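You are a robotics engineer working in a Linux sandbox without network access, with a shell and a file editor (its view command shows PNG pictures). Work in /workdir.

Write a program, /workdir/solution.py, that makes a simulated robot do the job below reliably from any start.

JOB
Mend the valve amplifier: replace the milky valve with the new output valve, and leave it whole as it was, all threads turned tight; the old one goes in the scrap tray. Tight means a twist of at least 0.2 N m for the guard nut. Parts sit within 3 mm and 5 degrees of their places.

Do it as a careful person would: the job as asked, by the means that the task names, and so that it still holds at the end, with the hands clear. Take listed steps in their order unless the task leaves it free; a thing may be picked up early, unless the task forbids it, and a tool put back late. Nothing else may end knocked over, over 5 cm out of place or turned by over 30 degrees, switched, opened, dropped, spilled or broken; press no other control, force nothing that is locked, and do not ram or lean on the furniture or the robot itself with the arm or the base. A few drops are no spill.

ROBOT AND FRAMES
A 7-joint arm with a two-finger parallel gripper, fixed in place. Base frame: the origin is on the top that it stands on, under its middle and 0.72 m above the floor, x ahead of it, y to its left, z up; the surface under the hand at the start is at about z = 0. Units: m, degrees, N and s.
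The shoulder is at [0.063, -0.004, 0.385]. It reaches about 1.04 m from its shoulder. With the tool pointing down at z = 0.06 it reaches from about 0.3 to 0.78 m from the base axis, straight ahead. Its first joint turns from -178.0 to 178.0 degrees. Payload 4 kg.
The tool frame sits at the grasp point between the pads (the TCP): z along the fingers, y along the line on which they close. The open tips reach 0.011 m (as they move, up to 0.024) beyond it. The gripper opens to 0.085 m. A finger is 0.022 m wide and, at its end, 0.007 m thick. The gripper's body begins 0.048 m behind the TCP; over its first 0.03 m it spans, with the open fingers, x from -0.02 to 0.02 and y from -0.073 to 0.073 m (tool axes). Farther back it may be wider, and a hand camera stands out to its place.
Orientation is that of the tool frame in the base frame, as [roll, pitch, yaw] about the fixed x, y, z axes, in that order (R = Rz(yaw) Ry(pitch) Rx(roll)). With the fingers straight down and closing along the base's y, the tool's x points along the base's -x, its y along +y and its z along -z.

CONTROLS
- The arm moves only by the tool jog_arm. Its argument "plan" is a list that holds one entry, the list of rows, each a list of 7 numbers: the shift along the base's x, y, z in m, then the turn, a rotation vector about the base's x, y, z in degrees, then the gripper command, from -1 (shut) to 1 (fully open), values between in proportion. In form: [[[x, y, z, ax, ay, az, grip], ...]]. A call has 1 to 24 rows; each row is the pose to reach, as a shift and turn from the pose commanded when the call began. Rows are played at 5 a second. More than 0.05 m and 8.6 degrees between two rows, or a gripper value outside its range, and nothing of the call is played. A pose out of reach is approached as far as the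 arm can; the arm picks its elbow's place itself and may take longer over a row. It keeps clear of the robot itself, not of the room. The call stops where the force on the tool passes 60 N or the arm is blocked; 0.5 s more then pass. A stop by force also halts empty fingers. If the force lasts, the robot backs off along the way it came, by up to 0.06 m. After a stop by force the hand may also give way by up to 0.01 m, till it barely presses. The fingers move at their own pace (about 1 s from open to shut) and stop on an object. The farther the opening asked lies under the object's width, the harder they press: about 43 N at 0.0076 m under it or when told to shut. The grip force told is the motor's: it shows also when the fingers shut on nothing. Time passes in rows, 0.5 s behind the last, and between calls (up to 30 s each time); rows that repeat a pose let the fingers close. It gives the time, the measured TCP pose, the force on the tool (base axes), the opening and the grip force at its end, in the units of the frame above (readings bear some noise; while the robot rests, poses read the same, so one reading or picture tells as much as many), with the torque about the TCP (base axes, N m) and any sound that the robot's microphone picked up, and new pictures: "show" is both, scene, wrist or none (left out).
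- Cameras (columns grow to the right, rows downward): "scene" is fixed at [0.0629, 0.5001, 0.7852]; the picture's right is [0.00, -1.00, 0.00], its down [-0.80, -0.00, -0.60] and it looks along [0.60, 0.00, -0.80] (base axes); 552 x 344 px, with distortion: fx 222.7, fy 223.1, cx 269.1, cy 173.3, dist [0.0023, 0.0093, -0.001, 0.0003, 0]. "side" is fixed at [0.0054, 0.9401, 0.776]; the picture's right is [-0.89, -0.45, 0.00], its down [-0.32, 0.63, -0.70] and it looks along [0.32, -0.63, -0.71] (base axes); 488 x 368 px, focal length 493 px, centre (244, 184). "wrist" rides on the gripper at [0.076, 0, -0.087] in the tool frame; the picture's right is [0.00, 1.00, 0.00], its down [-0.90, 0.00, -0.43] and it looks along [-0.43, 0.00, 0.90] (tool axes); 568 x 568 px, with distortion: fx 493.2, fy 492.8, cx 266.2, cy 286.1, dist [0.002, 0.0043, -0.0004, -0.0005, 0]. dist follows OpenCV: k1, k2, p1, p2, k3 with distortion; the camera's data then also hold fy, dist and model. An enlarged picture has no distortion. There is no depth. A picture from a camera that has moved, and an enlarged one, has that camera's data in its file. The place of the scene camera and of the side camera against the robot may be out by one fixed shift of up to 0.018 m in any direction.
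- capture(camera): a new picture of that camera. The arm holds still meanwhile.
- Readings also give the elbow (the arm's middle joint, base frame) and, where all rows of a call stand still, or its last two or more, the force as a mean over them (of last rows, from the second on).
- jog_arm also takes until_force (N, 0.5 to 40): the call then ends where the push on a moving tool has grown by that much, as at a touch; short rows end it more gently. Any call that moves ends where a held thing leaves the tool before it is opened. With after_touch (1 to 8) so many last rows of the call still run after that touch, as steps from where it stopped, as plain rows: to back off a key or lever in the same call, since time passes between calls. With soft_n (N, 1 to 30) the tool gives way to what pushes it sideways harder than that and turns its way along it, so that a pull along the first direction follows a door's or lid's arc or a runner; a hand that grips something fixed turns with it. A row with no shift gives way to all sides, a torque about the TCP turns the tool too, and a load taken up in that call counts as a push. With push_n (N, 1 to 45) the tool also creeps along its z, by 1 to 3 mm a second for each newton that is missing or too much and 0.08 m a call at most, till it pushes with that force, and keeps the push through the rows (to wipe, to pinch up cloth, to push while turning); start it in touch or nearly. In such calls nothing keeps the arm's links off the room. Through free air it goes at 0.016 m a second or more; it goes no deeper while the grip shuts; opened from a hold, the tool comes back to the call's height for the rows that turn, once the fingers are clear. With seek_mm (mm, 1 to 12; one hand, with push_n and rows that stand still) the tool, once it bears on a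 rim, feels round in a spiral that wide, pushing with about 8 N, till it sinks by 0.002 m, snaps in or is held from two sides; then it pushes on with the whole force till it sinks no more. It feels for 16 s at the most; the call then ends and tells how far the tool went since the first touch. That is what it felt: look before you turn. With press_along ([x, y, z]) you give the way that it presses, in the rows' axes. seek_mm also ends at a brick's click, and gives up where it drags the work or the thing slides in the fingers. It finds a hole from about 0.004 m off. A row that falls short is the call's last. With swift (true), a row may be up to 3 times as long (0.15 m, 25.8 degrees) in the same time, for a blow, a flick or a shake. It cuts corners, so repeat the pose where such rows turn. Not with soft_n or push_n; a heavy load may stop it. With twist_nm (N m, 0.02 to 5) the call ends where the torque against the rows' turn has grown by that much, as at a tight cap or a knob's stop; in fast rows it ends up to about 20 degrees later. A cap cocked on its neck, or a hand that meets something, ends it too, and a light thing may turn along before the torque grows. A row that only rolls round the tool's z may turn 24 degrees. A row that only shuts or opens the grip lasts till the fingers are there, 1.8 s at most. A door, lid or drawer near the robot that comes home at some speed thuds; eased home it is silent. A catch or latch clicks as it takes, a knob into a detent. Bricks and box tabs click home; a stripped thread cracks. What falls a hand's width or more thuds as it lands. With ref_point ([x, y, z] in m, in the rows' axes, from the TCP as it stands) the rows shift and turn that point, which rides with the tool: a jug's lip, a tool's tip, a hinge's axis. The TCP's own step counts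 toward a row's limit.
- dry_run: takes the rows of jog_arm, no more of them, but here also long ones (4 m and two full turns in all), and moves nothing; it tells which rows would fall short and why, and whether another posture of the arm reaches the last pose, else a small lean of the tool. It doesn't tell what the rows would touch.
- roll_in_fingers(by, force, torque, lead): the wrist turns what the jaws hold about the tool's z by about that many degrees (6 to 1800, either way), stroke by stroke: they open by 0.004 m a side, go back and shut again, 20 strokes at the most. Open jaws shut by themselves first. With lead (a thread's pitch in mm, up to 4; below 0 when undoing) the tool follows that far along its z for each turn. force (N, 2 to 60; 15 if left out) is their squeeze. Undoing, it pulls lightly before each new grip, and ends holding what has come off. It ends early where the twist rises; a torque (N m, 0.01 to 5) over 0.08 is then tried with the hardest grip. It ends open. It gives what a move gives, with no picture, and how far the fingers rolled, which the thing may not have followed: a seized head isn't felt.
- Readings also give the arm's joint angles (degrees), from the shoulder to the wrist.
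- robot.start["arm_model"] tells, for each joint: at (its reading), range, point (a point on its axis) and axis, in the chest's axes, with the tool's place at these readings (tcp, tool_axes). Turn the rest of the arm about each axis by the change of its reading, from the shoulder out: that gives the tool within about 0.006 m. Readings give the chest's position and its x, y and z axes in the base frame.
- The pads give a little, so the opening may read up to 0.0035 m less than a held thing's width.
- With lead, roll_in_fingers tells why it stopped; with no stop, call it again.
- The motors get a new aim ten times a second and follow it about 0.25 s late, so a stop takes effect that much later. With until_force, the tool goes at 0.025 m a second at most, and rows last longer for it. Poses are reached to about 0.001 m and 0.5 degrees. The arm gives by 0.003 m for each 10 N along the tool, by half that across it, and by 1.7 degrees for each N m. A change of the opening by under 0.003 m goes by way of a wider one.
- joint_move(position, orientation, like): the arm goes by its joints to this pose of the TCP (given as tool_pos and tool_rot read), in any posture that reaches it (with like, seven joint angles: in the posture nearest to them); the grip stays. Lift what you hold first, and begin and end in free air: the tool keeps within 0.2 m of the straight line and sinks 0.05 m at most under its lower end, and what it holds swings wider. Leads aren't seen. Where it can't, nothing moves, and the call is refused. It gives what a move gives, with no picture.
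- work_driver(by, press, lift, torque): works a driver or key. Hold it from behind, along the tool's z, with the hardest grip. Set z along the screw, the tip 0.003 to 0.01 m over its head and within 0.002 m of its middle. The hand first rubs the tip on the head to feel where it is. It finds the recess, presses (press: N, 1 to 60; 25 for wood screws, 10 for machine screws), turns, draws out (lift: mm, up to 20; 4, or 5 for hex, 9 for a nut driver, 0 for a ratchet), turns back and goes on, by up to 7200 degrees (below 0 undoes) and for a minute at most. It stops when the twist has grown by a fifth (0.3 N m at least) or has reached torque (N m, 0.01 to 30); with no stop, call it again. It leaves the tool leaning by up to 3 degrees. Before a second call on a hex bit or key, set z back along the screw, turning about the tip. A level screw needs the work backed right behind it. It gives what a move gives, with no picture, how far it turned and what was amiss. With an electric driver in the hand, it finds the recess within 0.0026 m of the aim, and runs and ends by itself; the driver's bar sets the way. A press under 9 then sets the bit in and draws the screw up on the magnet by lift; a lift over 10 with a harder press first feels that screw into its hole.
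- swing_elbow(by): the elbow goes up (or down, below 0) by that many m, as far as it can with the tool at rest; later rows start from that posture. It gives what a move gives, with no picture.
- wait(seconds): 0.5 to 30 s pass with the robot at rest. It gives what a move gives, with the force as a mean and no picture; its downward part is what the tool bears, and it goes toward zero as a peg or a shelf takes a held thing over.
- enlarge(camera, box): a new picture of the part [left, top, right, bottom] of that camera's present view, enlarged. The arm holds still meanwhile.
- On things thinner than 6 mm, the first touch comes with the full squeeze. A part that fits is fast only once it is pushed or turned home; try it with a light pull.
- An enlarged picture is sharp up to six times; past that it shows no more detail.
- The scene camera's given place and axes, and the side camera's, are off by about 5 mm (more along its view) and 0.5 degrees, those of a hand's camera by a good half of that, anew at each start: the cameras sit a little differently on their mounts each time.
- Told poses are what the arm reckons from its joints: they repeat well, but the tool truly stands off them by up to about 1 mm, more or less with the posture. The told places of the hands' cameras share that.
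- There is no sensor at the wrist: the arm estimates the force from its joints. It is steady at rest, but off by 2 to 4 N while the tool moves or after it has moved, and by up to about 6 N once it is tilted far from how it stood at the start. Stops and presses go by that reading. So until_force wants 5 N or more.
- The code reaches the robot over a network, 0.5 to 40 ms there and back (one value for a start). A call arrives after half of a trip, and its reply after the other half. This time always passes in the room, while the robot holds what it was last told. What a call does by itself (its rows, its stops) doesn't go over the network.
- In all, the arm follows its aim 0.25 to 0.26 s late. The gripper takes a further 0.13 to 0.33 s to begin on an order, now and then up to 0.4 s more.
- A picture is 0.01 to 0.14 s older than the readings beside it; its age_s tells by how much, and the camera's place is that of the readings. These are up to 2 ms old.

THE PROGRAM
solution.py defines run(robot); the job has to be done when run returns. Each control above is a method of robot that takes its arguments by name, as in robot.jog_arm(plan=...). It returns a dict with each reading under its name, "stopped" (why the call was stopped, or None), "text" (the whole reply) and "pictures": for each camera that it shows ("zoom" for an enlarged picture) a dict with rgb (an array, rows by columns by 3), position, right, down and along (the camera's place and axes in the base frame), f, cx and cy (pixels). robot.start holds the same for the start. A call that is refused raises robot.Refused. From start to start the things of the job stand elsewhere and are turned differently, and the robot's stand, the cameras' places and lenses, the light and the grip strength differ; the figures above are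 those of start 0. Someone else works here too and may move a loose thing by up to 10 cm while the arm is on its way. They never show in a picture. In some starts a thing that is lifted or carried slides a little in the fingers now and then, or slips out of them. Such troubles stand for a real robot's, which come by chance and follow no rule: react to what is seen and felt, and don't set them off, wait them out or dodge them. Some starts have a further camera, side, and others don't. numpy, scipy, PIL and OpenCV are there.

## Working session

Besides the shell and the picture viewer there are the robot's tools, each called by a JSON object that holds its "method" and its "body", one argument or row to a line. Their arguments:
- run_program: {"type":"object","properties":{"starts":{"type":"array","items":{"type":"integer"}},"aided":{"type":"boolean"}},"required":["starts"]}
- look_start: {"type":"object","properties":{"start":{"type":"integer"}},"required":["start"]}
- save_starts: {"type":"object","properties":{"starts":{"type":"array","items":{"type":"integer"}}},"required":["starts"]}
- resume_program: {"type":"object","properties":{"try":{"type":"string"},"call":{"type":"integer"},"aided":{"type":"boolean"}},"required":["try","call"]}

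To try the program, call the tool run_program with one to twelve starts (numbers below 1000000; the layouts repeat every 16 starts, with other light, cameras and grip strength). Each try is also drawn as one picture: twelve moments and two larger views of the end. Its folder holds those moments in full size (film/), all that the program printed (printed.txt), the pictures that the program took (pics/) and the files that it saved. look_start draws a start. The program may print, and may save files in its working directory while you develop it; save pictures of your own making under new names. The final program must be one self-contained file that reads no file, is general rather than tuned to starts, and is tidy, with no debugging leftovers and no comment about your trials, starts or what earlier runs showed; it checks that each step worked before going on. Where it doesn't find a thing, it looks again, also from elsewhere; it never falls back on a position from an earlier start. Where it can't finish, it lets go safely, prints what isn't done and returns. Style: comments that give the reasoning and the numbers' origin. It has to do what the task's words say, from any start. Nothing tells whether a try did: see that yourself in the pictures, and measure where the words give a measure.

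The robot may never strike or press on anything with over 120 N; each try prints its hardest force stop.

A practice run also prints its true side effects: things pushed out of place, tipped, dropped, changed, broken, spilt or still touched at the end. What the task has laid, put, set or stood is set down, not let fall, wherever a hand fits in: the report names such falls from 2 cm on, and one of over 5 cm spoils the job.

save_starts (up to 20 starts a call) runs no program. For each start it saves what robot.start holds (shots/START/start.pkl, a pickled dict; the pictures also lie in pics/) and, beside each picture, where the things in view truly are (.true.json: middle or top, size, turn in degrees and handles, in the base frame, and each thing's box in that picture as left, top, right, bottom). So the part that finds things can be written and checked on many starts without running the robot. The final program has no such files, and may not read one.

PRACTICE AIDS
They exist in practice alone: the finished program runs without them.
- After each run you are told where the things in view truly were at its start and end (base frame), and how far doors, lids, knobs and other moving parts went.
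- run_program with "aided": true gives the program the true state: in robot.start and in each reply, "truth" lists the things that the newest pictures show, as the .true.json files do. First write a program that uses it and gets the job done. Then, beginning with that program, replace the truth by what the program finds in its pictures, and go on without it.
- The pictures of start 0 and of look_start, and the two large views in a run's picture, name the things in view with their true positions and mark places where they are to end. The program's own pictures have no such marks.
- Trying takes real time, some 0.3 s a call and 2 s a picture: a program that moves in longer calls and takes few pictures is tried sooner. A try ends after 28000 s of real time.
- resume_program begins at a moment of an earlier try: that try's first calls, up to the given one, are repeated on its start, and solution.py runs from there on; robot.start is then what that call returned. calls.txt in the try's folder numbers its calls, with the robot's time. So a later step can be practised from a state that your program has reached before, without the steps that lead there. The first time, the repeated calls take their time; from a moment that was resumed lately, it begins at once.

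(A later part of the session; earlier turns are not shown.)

```bash
mkdir -p /workdir/dev; cd /workdir; cat > dev/base.py <<'E'
import numpy as np, cv2, pickle, json
from scipy.spatial.transform import Rotation as Rot

def rot_of(rpy): return Rot.from_euler('xyz', rpy, degrees=True).as_matrix()
def rpy_of(R): return Rot.from_matrix(R).as_euler('xyz', degrees=True)
def unit(v):
    v=np.asarray(v,float); return v/np.linalg.norm(v)
def frame(z, x):
    z=unit(z); x=unit(np.asarray(x,float)-z*np.dot(x,z)); return np.column_stack([x,np.cross(z,x),z])
Z=np.array([0,0,1.0])
CAM_P=np.array([0.076,0,-0.087]); CAM_A=np.array([-0.431,0,0.902])
class Arm:
    def __init__(s, robot):
        s.r=robot; s.grip=1.0; s.take(robot.start); s.n=0
    def take(s,rep):
        s.rep=rep; s.p=np.array(rep['tool_pos']); s.R=rot_of(rep['tool_rot']); return rep
    def go(s,p=None,R=None,grip=None,step=0.045,turn=8.0,**kw):
        p=s.p if p is None else np.asarray(p,float); R=s.R if R is None else R
        if grip is not None: s.grip=grip
        while True:
            d=p-s.p; rv=Rot.from_matrix(R@s.R.T).as_rotvec(degrees=True)
            n=max(1,int(np.ceil(max(np.linalg.norm(d)/step,np.linalg.norm(rv)/turn))))
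            m=min(n,24)
            rows=[[*map(float,d*k/n),*map(float,rv*k/n),s.grip] for k in range(1,m+1)]
            rep=s.take(s.r.jog_arm(plan=[rows],**kw))
            if rep['stopped']: print('STOP',rep['stopped'])
            if m==n or rep['stopped']: return rep
    def look(s,target,dist,along,xdir):
        """put the camera at dist from target looking along; tool x near xdir"""
        along=unit(along); up=unit(np.asarray(xdir,float)-along*np.dot(xdir,along))
        x=0.902*up-0.431*along; z=0.431*up+0.902*along
        R=frame(z,x); return np.asarray(target)-along*dist-R@CAM_P, R
    def snap(s,name,cam='wrist',box=None):
        if box is None:
            pic=s.r.capture(camera=cam)['pictures'][cam]
        else:
            pic=s.r.enlarge(camera=cam,box=box)['pictures']['zoom']
        pickle.dump(pic,open(name+'.pkl','wb'))
        cv2.imwrite(name+'.png',pic['rgb'][:,:,::-1]); return pic
def project(pic,P):
    d=np.asarray(P,float)-pic['position']; z=d@pic['along']
    return np.stack([pic['cx']+pic['f']*(d@pic['right'])/z, pic['cy']+pic.get('fy',pic['f'])*(d@pic['down'])/z],-1)
def truth(rep,name):
    t=rep['truth']
    t=t['things'] if isinstance(t,dict) and 'things' in t else t
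    return [x for x in t if x['name']==name]
E
cat > dev/e1.py <<'E'
def run(robot):
    a=Arm(robot)
    print(robot.start.keys()); print(robot.start['truth'])
    c=np.array([0.29,0.39,0.16]); u=np.array([0,-1.,0]); v=np.array([1.,0,0])
    # leaflet
    p,R=a.look([0.6,0.465,0.14],0.45,[0.6,0.08,-0.7],[-1,0,0]); print(p)
    print(a.go(p,R)['text'])
    pic=a.snap('leaf')
    for i,b in enumerate([[60,100,300,340],[260,100,500,340],[60,250,300,490],[260,250,500,490]]):
        a.snap(f'leaf{i}',box=b)
    p,R=a.look(c,0.3,[0.0,0.0,-1],[-1,0,0]); print(p)
    print(a.go(p,R)['text']); a.snap('top')
    p,R=a.look([0.35,0.62,0.02],0.3,[0.0,0.0,-1],[-1,0,0]); print(p)
    a.go(p+[0,0,0.1],R)
    print(a.go(p,R)['text']); pic=a.snap('new')
    q=project(pic,[0.381,0.635,0.025])
    a.snap('newz',box=[int(q[0]-95),int(q[1]-95),int(q[0]+95),int(q[1]+95)])
    a.go(p+[0,0,0.15],R)
    p,R=a.look([0.29,0.39,0.1],0.3,[0.75,0.0,-0.65],[-1,0,0]); print(p)
    print(a.go(p,R)['text']); pic=a.snap('front')
    a.snap('frontz',box=[170,190,360,380])
E
cat dev/base.py dev/e1.py > solution.py
```

```text
(no output)
```

{"method": "run_program", "body": {
  "starts": [0],
  "aided": true
}}

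```text
start 0: the program ran to its end; ended at 11 s after 16 calls; force stops 0; side effects: none; picture: runs/003_start0/film.png
truly, at the start (base frame, m): valve guard middle [0.29, 0.39, 0.158], turned -90.0 degrees; rectifier valve middle [0.29, 0.446, 0.111], turned -90.0 degrees; new output valve middle [0.381, 0.635, 0.025], turned 28.0 degrees; red driver valve middle [0.29, 0.334, 0.111], turned -90.0 degrees; guard nut middle [0.29, 0.495, 0.172], turned -90.0 degrees; guard nut middle [0.29, 0.285, 0.172], turned -90.0 degrees; milky valve middle [0.29, 0.39, 0.111], turned -90.0 degrees; scrap tray inside top [0.315, 0.168, 0.013], turned -90.0 degrees; boom microphone middle [0.58, 0.08, 0.287], turned 90.0 degrees; valve amplifier middle [0.319, 0.39, 0.092], turned -90.0 degrees; amplifier leaflet middle [0.599, 0.465, 0.133], turned -82.0 degrees; red work board middle [0.315, 0.39, 0.013], turned -90.0 degrees; scrap tray middle [0.315, 0.168, 0.023], turned -90.0 degrees
truly, at the end (base frame, m): valve guard middle [0.29, 0.39, 0.158], turned -90.0 degrees; rectifier valve middle [0.29, 0.446, 0.111], turned -90.0 degrees; new output valve middle [0.381, 0.635, 0.025], turned 28.0 degrees; red driver valve middle [0.29, 0.334, 0.111], turned -90.0 degrees; guard nut middle [0.29, 0.495, 0.172], turned -90.0 degrees; guard nut middle [0.29, 0.285, 0.172], turned -90.0 degrees; milky valve middle [0.29, 0.39, 0.111], turned -90.0 degrees; scrap tray inside top [0.315, 0.168, 0.013], turned -90.0 degrees; valve amplifier middle [0.319, 0.39, 0.092], turned -90.0 degrees; red work board middle [0.315, 0.39, 0.013], turned -90.0 degrees; scrap tray middle [0.315, 0.168, 0.023], turned -90.0 degrees
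.39, 0.092], 'size': [0.26, 0.182, 0.165], 'yaw': -90.0, 'tilt': 0, 'foot_top_z': [0.009, 0.174]}, {'name': 'amplifier leaflet', 'centre': [0.599, 0.465, 0.133], 'size': [0.42, 0.193, 0.265], 'yaw': -82.0, 'tilt': 0, 'foot_top_z': [0.0, 0.265]}, {'name': 'red work board', 'centre': [0.315, 0.39, 0.013], 'size': [0.58, 0.27, 0.025], 'yaw': -90.0, 'tilt': 0, 'foot_top_z': [0.0, 0.025]}, {'name': 'scrap tray', 'centre': [0.315, 0.168, 0.023], 'size': [0.11, 0.14, 0.028], 'yaw': -90.0, 'tilt': 0, 'foot_top_z': [0.009, 0.037]}]
[0.40403052 0.43343034 0.41623454]
time: 1.2
tool_pos: [0.4038, 0.4337, 0.4163]
tool_rot: [173.5, 14.5, 178.3]
ft_force: [-2.2, 0.5, -0.5]
moment: [-0.02, -0.56, 0.1]
gripper_width: 0.0852
finger_force: 0.0
joint angles: [53.2, 24.2, -5.0, 75.9, 11.9, 67.2, 118.3]
elbow: [0.1679, 0.1351, 0.7692]
joints allow a turn about the tool's z of: [340.0, -70.0]
chest position: [-0.0001, 0.0, 0.3848]
chest axes: [[1.0, 0.0, 0.0], [0.0, 1.0, 0.0], [0.0, 0.0, 1.0]]
[0.32106486 0.39       0.34873467]
time: 3.2
tool_pos: [0.3211, 0.3894, 0.3488]
tool_rot: [179.8, -25.2, 180.0]
ft_force: [-0.6, 0.2, 0.4]
moment: [0.07, 0.07, 0.09]
gripper_width: 0.0852
finger_force: 0.0
joint angles: [38.5, 37.5, -11.4, 70.0, -11.8, 89.9, 133.1]
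elbow: [0.2631, 0.155, 0.7191]
joints allow a turn about the tool's z of: [340.0, -100.0]
chest position: [-0.0001, 0.0, 0.3848]
chest axes: [[1.0, 0.0, 0.0], [0.0, 1.0, 0.0], [0.0, 0.0, 1.0]]
[0.38106486 0.62       0.20873467]
time: 6.5
tool_pos: [0.3631, 0.5535, 0.3163]
tool_rot: [180.0, -25.2, 179.8]
ft_force: [-1.5, 0.7, 0.0]
moment: [-0.01, 0.03, 0.18]
gripper_width: 0.0852
finger_force: 0.1
joint angles: [51.3, 71.7, -11.2, 4.1, -11.5, 118.3, 119.3]
elbow: [0.3141, 0.3079, 0.5181]
out of reach, approached as far as the arm can: row 1 (row 1: joint 6 at its end (1 is at the shoulder); short by 0.04 m and 0.0 degrees)
joints allow a turn about the tool's z of: [290.0, -50.0]
chest position: [-0.0001, 0.0, 0.3848]
chest axes: [[1.0, 0.0, 0.0], [0.0, 1.0, 0.0], [0.0, 0.0, 1.0]]
[0.1677206  0.39       0.24708348]
time: 10.9
tool_pos: [0.168, 0.3888, 0.2483]
tool_rot: [179.4, 23.4, 180.0]
ft_force: [-1.1, 0.3, 1.4]
moment: [-0.04, -0.08, 0.04]
gripper_width: 0.0852
finger_force: 0.1
joint angles: [89.7, 24.9, -3.0, 113.3, 34.3, 47.7, 62.9]
elbow: [0.0661, 0.177, 0.7661]
joints allow a turn about the tool's z of: [0.0, -140.0]
chest position: [-0.0001, 0.0, 0.3848]
chest axes: [[1.0, 0.0, 0.0], [0.0, 1.0, 0.0], [0.0, 0.0, 1.0]]
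```

```bash
cd /workdir; ls runs/003_start0 runs/003_start0/*/; cat runs/003_start0/calls.txt; cat > dev/mont.py <<'E'
import sys, cv2, numpy as np
out=sys.argv[1]; cols=int(sys.argv[2]); fs=sys.argv[3:]
import os
sc=float(os.environ.get('SC',1))
ims=[cv2.imread(f) for f in fs]
ims=[cv2.resize(i,None,fx=sc,fy=sc,interpolation=cv2.INTER_AREA if sc<1 else cv2.INTER_CUBIC) for i in ims]
H=max(i.shape[0] for i in ims);W=max(i.shape[1] for i in ims)
ims=[cv2.copyMakeBorder(i,0,H-i.shape[0],0,W-i.shape[1],cv2.BORDER_CONSTANT) for i in ims]
for i,f in zip(ims,fs): cv2.putText(i,'/'.join(f.split('/')[-3:]).replace('runs/','').replace('/pics',''),(3,12),0,0.4,(0,255,255),1)
while len(ims)%cols: ims.append(ims[0]*0)
cv2.imwrite(out,np.vstack([np.hstack(ims[r:r+cols]) for r in range(0,len(ims),cols)]))
E
cd runs/003_start0; python3 ../../dev/mont.py /tmp/m0.png 3 leaf.png leaf0.png leaf1.png leaf2.png leaf3.png top.png;  python3 ../../dev/mont.py /tmp/m1.png 2 new.png newz.png front.png frontz.png
```

```text
runs/003_start0:
calls.txt
film
film.png
front.pkl
front.png
frontz.pkl
frontz.png
leaf.pkl
leaf.png
leaf0.pkl
leaf0.png
leaf1.pkl
leaf1.png
leaf2.pkl
leaf2.png
leaf3.pkl
leaf3.png
new.pkl
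new.png
newz.pkl
newz.png
pics
printed.txt
solution.py
top.pkl
top.png

runs/003_start0/film/:
00_0s.png
01_0s.png
02_6s.png
03_6s.png
04_6s.png
05_6s.png
06_11s.png
07_11s.png
08_11s.png
09_11s.png
10_11s.png
11_11s.png

runs/003_start0/pics/:
000_scene.json
000_scene.png
000_side.json
000_side.png
000_wrist.json
000_wrist.png
002_wrist.json
002_wrist.png
003_zoom.json
003_zoom.png
004_zoom.json
004_zoom.png
005_zoom.json
005_zoom.png
006_zoom.json
006_zoom.png
008_wrist.json
008_wrist.png
012_wrist.json
012_wrist.png
013_zoom.json
013_zoom.png
017_wrist.json
017_wrist.png
018_zoom.json
018_zoom.png
1 1.2 s jog_arm
2 1.2 s capture
3 1.3 s enlarge
4 1.4 s enlarge
5 1.4 s enlarge
6 1.5 s enlarge
7 3.2 s jog_arm
8 3.3 s capture
9 5.8 s jog_arm
10 6.5 s jog_arm
11 6.5 s capture
12 6.6 s enlarge
13 7.4 s jog_arm
14 10.9 s jog_arm
15 11.0 s capture
16 11.0 s enlarge
```

View /tmp/m0.png

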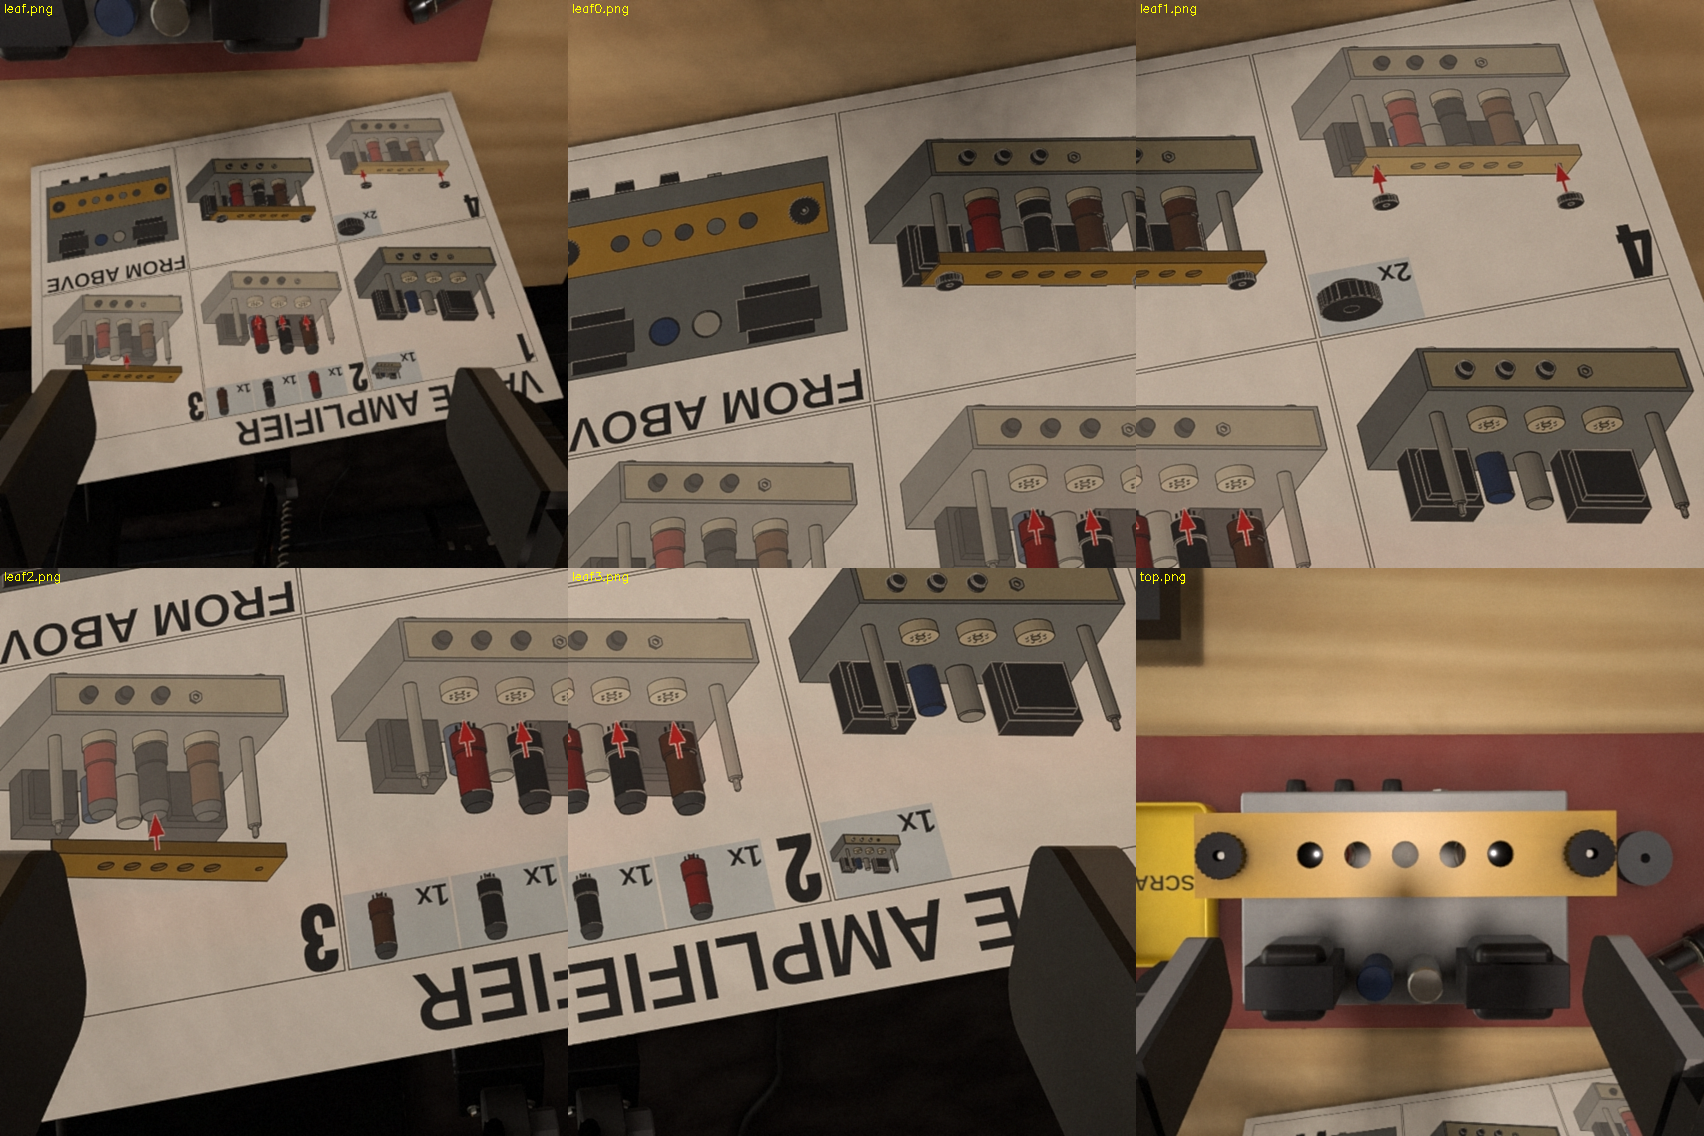

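View /tmp/m1.png

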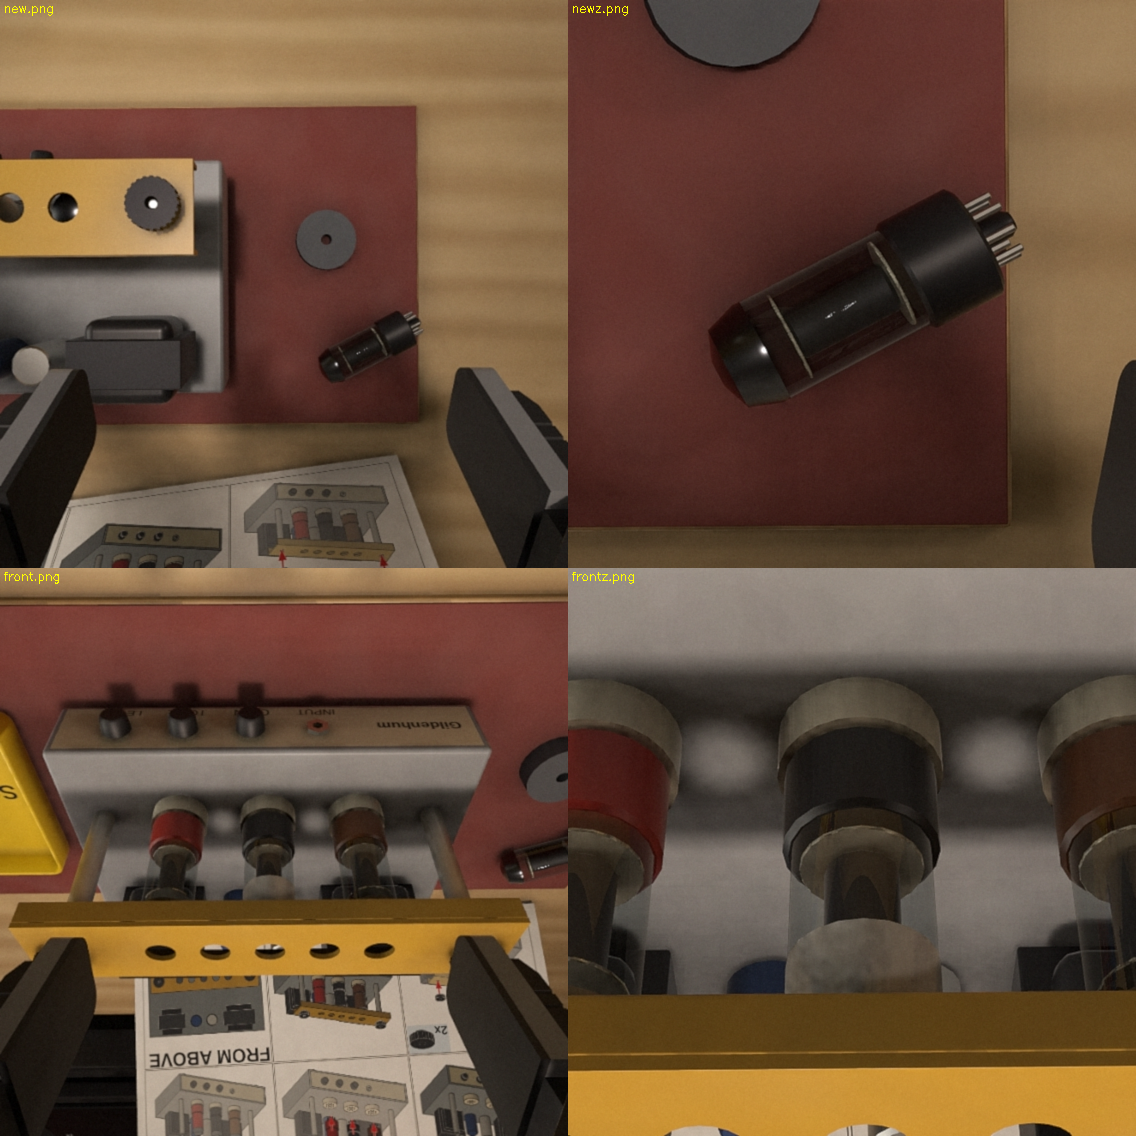

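```bash
cd /workdir; cat > dev/e2.py <<'E'
def run(robot):
    a=Arm(robot)
    R0=frame(-Z,[0,1,0])
    R0=frame(-Z,[-1,0,0])
    n=np.array([0.29,0.285,0.191])
    a.go(n+[0,0,0.06],R0,grip=0.0)
    a.snap('above')
    print(a.go(n,R0)['text'])
    a.snap('at')
    for i in range(4):
        r=a.take(robot.roll_in_fingers(by=-720,force=30,torque=1.0,lead=-0.8))
        print(r['text']); print({k:v for k,v in r.items() if k not in('text','truth')}); 
        r=robot.capture(camera='wrist')
        print([ (t['centre'],t['yaw']) for t in truth(r,'guard nut')])
        cv2.imwrite(f'r{i}.png',r['pictures']['wrist']['rgb'][:,:,::-1])
E
cat dev/base.py dev/e2.py > solution.py
```

```text
(no output)
```

{"method": "run_program", "body": {
  "starts": [0],
  "aided": true
}}

```text
start 0: the program ran to its end; ended at 247 s after 12 calls; force stops 0; side effects: none; picture: runs/004_start0/film.png
truly, at the start (base frame, m): valve guard middle [0.29, 0.39, 0.158], turned -90.0 degrees; rectifier valve middle [0.29, 0.446, 0.111], turned -90.0 degrees; new output valve middle [0.381, 0.635, 0.025], turned 28.0 degrees; red driver valve middle [0.29, 0.334, 0.111], turned -90.0 degrees; guard nut middle [0.29, 0.495, 0.172], turned -90.0 degrees; guard nut middle [0.29, 0.285, 0.172], turned -90.0 degrees; milky valve middle [0.29, 0.39, 0.111], turned -90.0 degrees; scrap tray inside top [0.315, 0.168, 0.013], turned -90.0 degrees; boom microphone middle [0.58, 0.08, 0.287], turned 90.0 degrees; valve amplifier middle [0.319, 0.39, 0.092], turned -90.0 degrees; amplifier leaflet middle [0.599, 0.465, 0.133], turned -82.0 degrees; red work board middle [0.315, 0.39, 0.013], turned -90.0 degrees; scrap tray middle [0.315, 0.168, 0.023], turned -90.0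 degrees
truly, at the end (base frame, m): valve guard middle [0.29, 0.39, 0.159], turned -90.0 degrees; rectifier valve middle [0.29, 0.446, 0.111], turned -90.0 degrees; new output valve middle [0.354, 0.619, 0.025], turned -145.0 degrees; red driver valve middle [0.29, 0.334, 0.111], turned -90.0 degrees; guard nut middle [0.29, 0.495, 0.172], turned -90.0 degrees; guard nut middle [0.29, 0.285, 0.178], turned 2.0 degrees; milky valve middle [0.29, 0.39, 0.111], turned -90.0 degrees; scrap tray inside top [0.315, 0.168, 0.013], turned -90.0 degrees; valve amplifier middle [0.319, 0.39, 0.092], turned -90.0 degrees; scrap tray middle [0.315, 0.168, 0.023], turned -90.0 degrees; red work board middle [0.315, 0.39, 0.013], turned -90.0 degrees; boom microphone middle [0.58, 0.08, 0.287], turned 90.0 degrees; amplifier leaflet middle [0.599, 0.465, 0.133], turned -82.0 degrees
nger_force': 0.1, 'joint angles': [17.9, 36.4, -47.7, 116.6, 38.6, 45.1, 90.6], 'elbow': [0.296, 0.0691, 0.726], 'chest position': [-0.0001, 0.0, 0.3848], 'chest axes': [[1.0, 0.0, 0.0], [0.0, 1.0, 0.0], [0.0, 0.0, 1.0]], 'fingers rolled': -720.0, 'strokes': 6, 'pictures': {}}
[([0.29, 0.495, 0.172], -90.0), ([0.29, 0.285, 0.176], -90.0)]
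time: 215.9
tool_pos: [0.2906, 0.2854, 0.2014]
tool_rot: [-178.9, -0.2, 179.5]
ft_force: [0.1, -1.1, -0.7]
moment: [0.03, 0.06, -0.05]
gripper_width: 0.026
finger_force: 42.4
joint angles: [16.9, 36.1, -49.5, 116.1, 38.4, 46.8, 90.1]
elbow: [0.2959, 0.0631, 0.728]
chest position: [-0.0001, 0.0, 0.3848]
chest axes: [[1.0, 0.0, 0.0], [0.0, 1.0, 0.0], [0.0, 0.0, 1.0]]
fingers rolled: -720.0
strokes: 6
stopped: it has come off its thread and is still held
{'stopped': 'it has come off its thread and is still held', 'time': 215.9, 'tool_pos': [0.2906, 0.2854, 0.2014], 'tool_rot': [-178.9, -0.2, 179.5], 'ft_force': [0.1, -1.1, -0.7], 'moment': [0.03, 0.06, -0.05], 'gripper_width': 0.026, 'finger_force': 42.4, 'joint angles': [16.9, 36.1, -49.5, 116.1, 38.4, 46.8, 90.1], 'elbow': [0.2959, 0.0631, 0.728], 'chest position': [-0.0001, 0.0, 0.3848], 'chest axes': [[1.0, 0.0, 0.0], [0.0, 1.0, 0.0], [0.0, 0.0, 1.0]], 'fingers rolled': -720.0, 'strokes': 6, 'pictures': {}}
[([0.29, 0.495, 0.172], -90.0), ([0.29, 0.285, 0.184], -90.0)]
time: 246.5
tool_pos: [0.291, 0.2855, 0.2017]
tool_rot: [-179.0, -0.3, 177.9]
ft_force: [0.4, -0.3, 0.3]
mean force: [0.39, -0.25, 0.23]
moment: [-0.02, 0.13, 0.02]
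gripper_width: 0.0388
finger_force: 0.1
joint angles: [16.8, 36.0, -49.4, 116.0, 38.1, 46.7, 89.1]
elbow: [0.295, 0.0632, 0.7282]
chest position: [-0.0001, 0.0, 0.3848]
chest axes: [[1.0, 0.0, 0.0], [0.0, 1.0, 0.0], [0.0, 0.0, 1.0]]
fingers rolled: -139.0
strokes: 4
stopped: it turns too hard, or the strokes slip, at about 0.71 N m
{'stopped': 'it turns too hard, or the strokes slip, at about 0.71 N m', 'time': 246.5, 'tool_pos': [0.291, 0.2855, 0.2017], 'tool_rot': [-179.0, -0.3, 177.9], 'ft_force': [0.4, -0.3, 0.3], 'mean force': [0.39, -0.25, 0.23], 'moment': [-0.02, 0.13, 0.02], 'gripper_width': 0.0388, 'finger_force': 0.1, 'joint angles': [16.8, 36.0, -49.4, 116.0, 38.1, 46.7, 89.1], 'elbow': [0.295, 0.0632, 0.7282], 'chest position': [-0.0001, 0.0, 0.3848], 'chest axes': [[1.0, 0.0, 0.0], [0.0, 1.0, 0.0], [0.0, 0.0, 1.0]], 'fingers rolled': -139.0, 'strokes': 4, 'pictures': {}}
[([0.29, 0.495, 0.172], -90.0), ([0.29, 0.285, 0.178], 2.0)]
```

```bash
cd /workdir/runs/004_start0; grep -v "^{\|chest\|elbow" printed.txt; cat calls.txt; python3 ../../dev/mont.py /tmp/m0.png 3 above.png at.png r0.png r1.png r2.png r3.png
```

```text
time: 2.7
tool_pos: [0.2901, 0.2848, 0.1904]
tool_rot: [180.0, -0.1, 180.0]
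ft_force: [-1.1, 0.1, 0.0]
moment: [-0.08, -0.08, 0.11]
gripper_width: 0.0428
finger_force: 0.0
joint angles: [46.1, 27.2, -6.2, 118.8, 4.9, 34.4, 124.3]
joints allow a turn about the tool's z of: [360.0, -110.0]
time: 74.0
tool_pos: [0.2909, 0.2854, 0.1927]
tool_rot: [-179.7, -0.2, 180.0]
ft_force: [0.3, 0.2, 0.8]
mean force: [0.42, 0.27, 0.73]
moment: [-0.19, 0.0, 0.0]
gripper_width: 0.0384
finger_force: 0.0
joint angles: [20.1, 34.6, -43.5, 117.3, 35.7, 42.2, 93.8]
fingers rolled: -720.0
strokes: 6
[([0.29, 0.495, 0.172], -90.0), ([0.29, 0.285, 0.174], -90.0)]
time: 145.3
tool_pos: [0.29, 0.2859, 0.194]
tool_rot: [-179.1, -0.4, 180.0]
ft_force: [0.6, -0.5, 0.9]
mean force: [0.63, -0.6, 0.98]
moment: [0.06, 0.24, -0.05]
gripper_width: 0.0384
finger_force: 0.1
joint angles: [17.9, 36.4, -47.7, 116.6, 38.6, 45.1, 90.6]
fingers rolled: -720.0
strokes: 6
[([0.29, 0.495, 0.172], -90.0), ([0.29, 0.285, 0.176], -90.0)]
time: 215.9
tool_pos: [0.2906, 0.2854, 0.2014]
tool_rot: [-178.9, -0.2, 179.5]
ft_force: [0.1, -1.1, -0.7]
moment: [0.03, 0.06, -0.05]
gripper_width: 0.026
finger_force: 42.4
joint angles: [16.9, 36.1, -49.5, 116.1, 38.4, 46.8, 90.1]
fingers rolled: -720.0
strokes: 6
stopped: it has come off its thread and is still held
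[([0.29, 0.495, 0.172], -90.0), ([0.29, 0.285, 0.184], -90.0)]
time: 246.5
tool_pos: [0.291, 0.2855, 0.2017]
tool_rot: [-179.0, -0.3, 177.9]
ft_force: [0.4, -0.3, 0.3]
mean force: [0.39, -0.25, 0.23]
moment: [-0.02, 0.13, 0.02]
gripper_width: 0.0388
finger_force: 0.1
joint angles: [16.8, 36.0, -49.4, 116.0, 38.1, 46.7, 89.1]
fingers rolled: -139.0
strokes: 4
stopped: it turns too hard, or the strokes slip, at about 0.71 N m
[([0.29, 0.495, 0.172], -90.0), ([0.29, 0.285, 0.178], 2.0)]
1 1.7 s jog_arm
2 1.7 s capture
3 2.7 s jog_arm
4 2.7 s capture
5 74.0 s roll_in_fingers
6 74.0 s capture
7 145.3 s roll_in_fingers
8 145.3 s capture
9 215.9 s roll_in_fingers
10 215.9 s capture
11 246.5 s roll_in_fingers
12 246.6 s capture
```

View /tmp/m0.png

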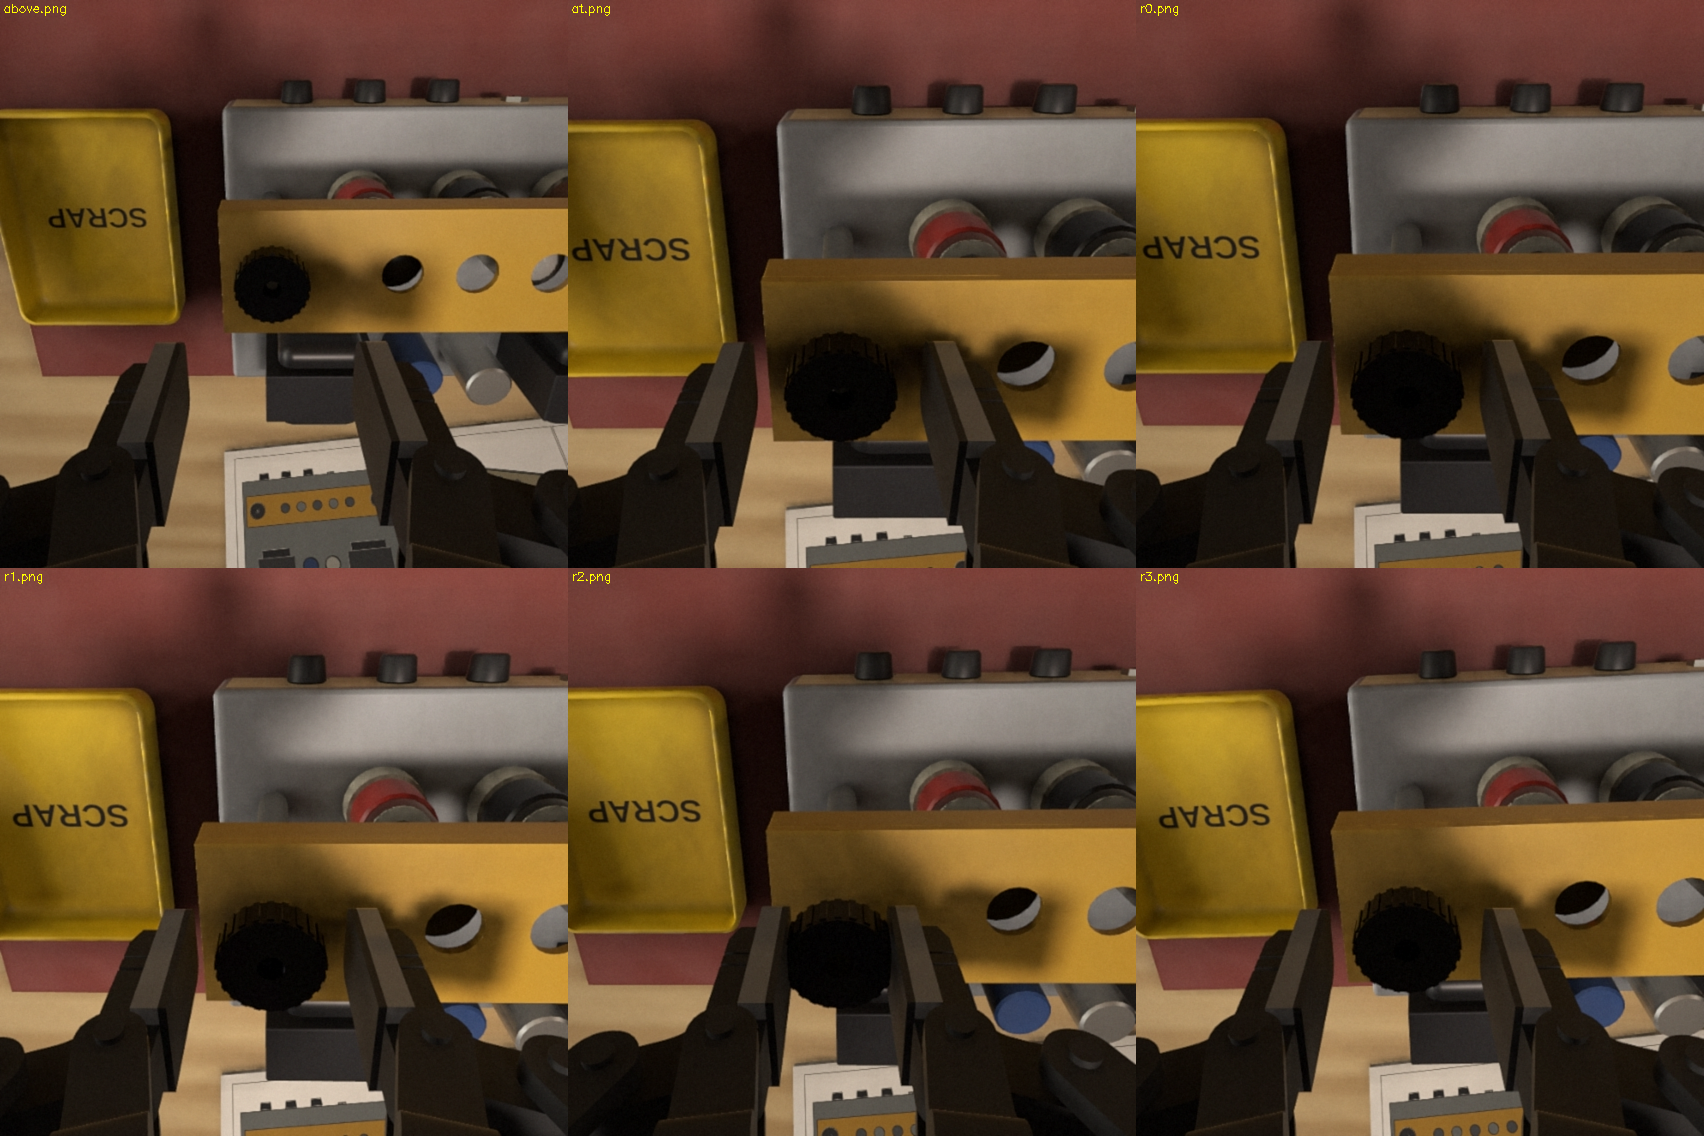

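View /workdir/runs/004_start0/film.png

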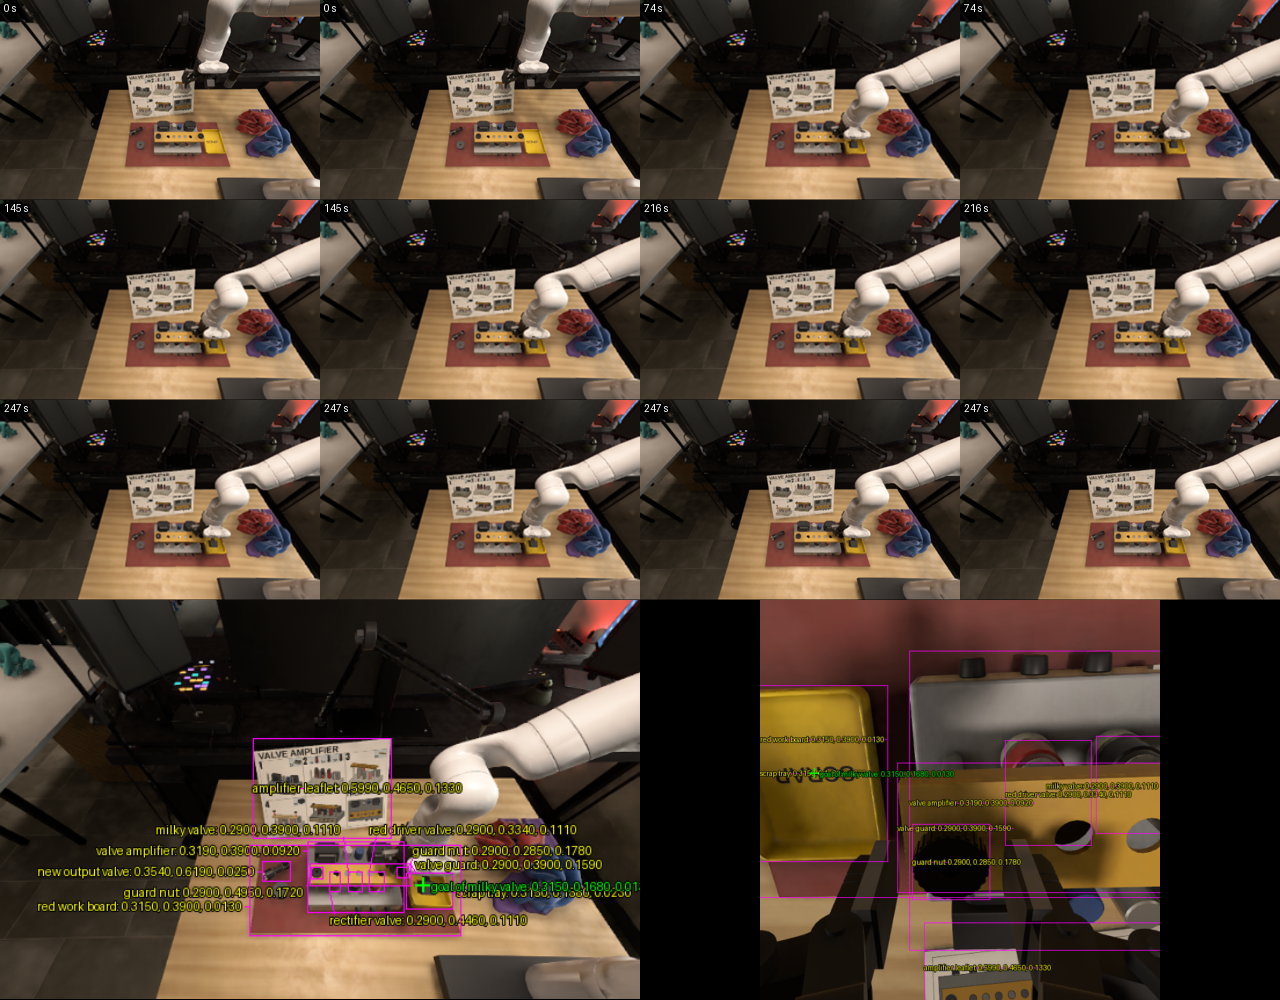

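```bash
cd /workdir; cat >> dev/base.py <<'E'
def brief(r,tag=''):
    print(tag,'|',' '.join(l for l in r['text'].split('\n') if not l.startswith(('chest','elbow','joints allow'))))
def show(robot,names,cam='wrist'):
    r=robot.capture(camera=cam)
    for n in names: print('   T',n,[(t['centre'],t['yaw'],t['tilt']) for t in truth(r,n)])
    return r
def hold(a,grip,n=1):
    a.grip=grip
    return a.take(a.r.jog_arm(plan=[[[0,0,0,0,0,0,grip]]*n]))
def G(w): return float(np.clip(w/0.0852*2-1,-1,1))
E
cat > dev/e3.py <<'E'
def run(robot):
    a=Arm(robot)
    R0=frame(-Z,[-1,0,0])
    for k,(y,py) in enumerate([(0.285,0.33),(0.495,0.45)]):
        n=np.array([0.29,y,0.191])
        a.go(n+[0,0,0.06],R0,grip=0.0)
        a.go(n,R0)
        for i in range(3):
            r=a.take(robot.roll_in_fingers(by=-1800,force=20,torque=1.0,lead=-1.0)); brief(r,'roll')
            if r['stopped']: break
        a.grip=-1
        a.go(a.p+[0,0,0.02])
        a.snap(f'nut{k}')
        a.go([0.15,py,a.p[2]],R0)
        a.go([0.15,py,0.04],R0)
        brief(a.go([0.15,py,0.015],R0,until_force=6),'down')
        brief(hold(a,0.0),'open')
        a.go([0.15,py,0.25],R0)
        show(robot,['guard nut'])
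    p,R=a.look([0.29,0.39,0.16],0.26,[0.2,0.0,-1],[-1,0,0])
    a.go(p,R,grip=1); a.snap('nonuts')
    R1=frame(-Z,[0,-1,0])
    a.go([0.29,0.39,0.22],R1,grip=0.7)
    a.go([0.29,0.39,0.172],R1)
    brief(hold(a,-1),'guard')
    a.snap('guard0')
    brief(a.go([0.29,0.39,0.21],R1,step=0.005),'lift')
    a.snap('guard1')
    show(robot,['valve guard'])
    a.go([0.085,0.39,0.21],R1)
    a.go([0.085,0.39,0.04],R1)
    brief(a.go([0.085,0.39,0.01],R1,until_force=6),'down')
    brief(hold(a,0.7),'open')
    a.go([0.085,0.39,0.25],R1)
    show(robot,['valve guard'])
    p,R=a.look([0.29,0.39,0.16],0.26,[0.2,0.0,-1],[-1,0,0])
    a.go(p,R,grip=1); a.snap('noguard')
E
cat dev/base.py dev/e3.py > solution.py
```

```text
(no output)
```

{"method": "run_program", "body": {
  "starts": [0],
  "aided": true
}}

```text
start 0: the program ran to its end; ended at 468 s after 43 calls; force stops 0; side effects: none; picture: runs/005_start0/film.png
truly, at the start (base frame, m): valve guard middle [0.29, 0.39, 0.158], turned -90.0 degrees; rectifier valve middle [0.29, 0.446, 0.111], turned -90.0 degrees; new output valve middle [0.381, 0.635, 0.025], turned 28.0 degrees; red driver valve middle [0.29, 0.334, 0.111], turned -90.0 degrees; guard nut middle [0.29, 0.495, 0.172], turned -90.0 degrees; guard nut middle [0.29, 0.285, 0.172], turned -90.0 degrees; milky valve middle [0.29, 0.39, 0.111], turned -90.0 degrees; scrap tray inside top [0.315, 0.168, 0.013], turned -90.0 degrees; boom microphone middle [0.58, 0.08, 0.287], turned 90.0 degrees; valve amplifier middle [0.319, 0.39, 0.092], turned -90.0 degrees; amplifier leaflet middle [0.599, 0.465, 0.133], turned -82.0 degrees; red work board middle [0.315, 0.39, 0.013], turned -90.0 degrees; scrap tray middle [0.315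, 0.168, 0.023], turned -90.0 degrees
truly, at the end (base frame, m): valve guard middle [0.085, 0.39, 0.008], turned -90.0 degrees; rectifier valve middle [0.29, 0.446, 0.111], turned -90.0 degrees; new output valve middle [0.353, 0.619, 0.025], turned -145.0 degrees; red driver valve middle [0.29, 0.334, 0.111], turned -90.0 degrees; guard nut middle [0.15, 0.449, 0.007], turned -94.0 degrees; guard nut middle [0.15, 0.329, 0.007], turned -90.0 degrees; milky valve middle [0.29, 0.39, 0.111], turned -90.0 degrees; scrap tray inside top [0.315, 0.168, 0.013], turned -90.0 degrees; valve amplifier middle [0.319, 0.39, 0.092], turned -90.0 degrees; red work board middle [0.315, 0.39, 0.013], turned -90.0 degrees; scrap tray middle [0.315, 0.168, 0.023], turned -90.0 degrees; amplifier leaflet middle [0.599, 0.465, 0.133], turned -82.0 degrees; boom microphone middle [0.58, 0.08, 0.287], turned 90.0 degrees
 finger_force: 42.9 joint angles: [36.2, 56.3, -57.1, 81.2, 48.1, 67.7, 160.1] fingers rolled: -720.0 strokes: 5 stopped: it has come off its thread and is still held
STOP stopped in row 1: the force on the tool changed by as much as was asked; the commanded pose now lies on the row's line, as far along as the tool got
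down | time: 444.7 tool_pos: [0.1494, 0.4497, 0.0274] tool_rot: [180.0, 0.0, -179.6] ft_force: [-1.7, -1.3, -0.1] moment: [0.09, -0.19, 0.14] gripper_width: 0.026 finger_force: 43.2 joint angles: [62.8, 58.1, -24.3, 103.2, 46.0, 29.1, 62.0] stopped in row 1: the force on the tool changed by as much as was asked; the commanded pose now lies on the row's line, as far along as the tool got
open | time: 446.1 tool_pos: [0.1494, 0.4497, 0.0273] tool_rot: [180.0, 0.0, 179.9] ft_force: [-2.0, -1.3, -0.6] mean force: [-1.95, -1.26, -0.5] moment: [0.13, -0.18, 0.08] gripper_width: 0.0428 finger_force: 0.0 joint angles: [62.9, 58.1, -24.2, 103.2, 45.9, 29.0, 61.6]
   T guard nut [([0.15, 0.449, 0.007], -94.0, 0), ([0.15, 0.329, 0.007], -90.0, 0)]
guard | time: 455.4 tool_pos: [0.2899, 0.3898, 0.1718] tool_rot: [179.9, -0.1, -90.1] ft_force: [-0.7, -0.2, 0.0] mean force: [-0.46, -0.41, 0.36] moment: [-0.12, -0.11, 0.08] gripper_width: 0.05 finger_force: 41.8 joint angles: [23.9, 54.1, -60.9, 102.0, 55.1, 59.6, 163.4]
lift | time: 457.6 tool_pos: [0.29, 0.3899, 0.2101] tool_rot: [179.9, -0.1, -90.1] ft_force: [-1.2, -1.1, -0.6] moment: [0.03, 0.0, -0.23] gripper_width: 0.05 finger_force: 42.5 joint angles: [22.5, 51.0, -64.2, 99.9, 51.1, 63.8, 166.2]
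   T valve guard [([0.289, 0.39, 0.197], -90.0, 1)]
STOP stopped in row 1: the force on the tool changed by as much as was asked; the commanded pose now lies on the row's line, as far along as the tool got
down | time: 462.3 tool_pos: [0.0857, 0.3903, 0.0212] tool_rot: [180.0, 0.1, -90.2] ft_force: [-2.1, -0.9, 0.7] moment: [0.02, -0.39, 0.25] gripper_width: 0.05 finger_force: 42.2 joint angles: [58.8, 62.5, -40.1, 116.0, 78.6, 35.6, 113.7] stopped in row 1: the force on the tool changed by as much as was asked; the commanded pose now lies on the row's line, as far along as the tool got
open | time: 463.6 tool_pos: [0.0857, 0.3903, 0.0212] tool_rot: [180.0, 0.1, -90.2] ft_force: [-2.2, -1.1, -0.1] mean force: [-2.22, -1.01, 0.15] moment: [0.07, -0.35, 0.21] gripper_width: 0.0724 finger_force: 0.1 joint angles: [58.8, 62.5, -40.1, 116.0, 78.7, 35.6, 113.7]
   T valve guard [([0.085, 0.39, 0.008], -90.0, 0)]
```

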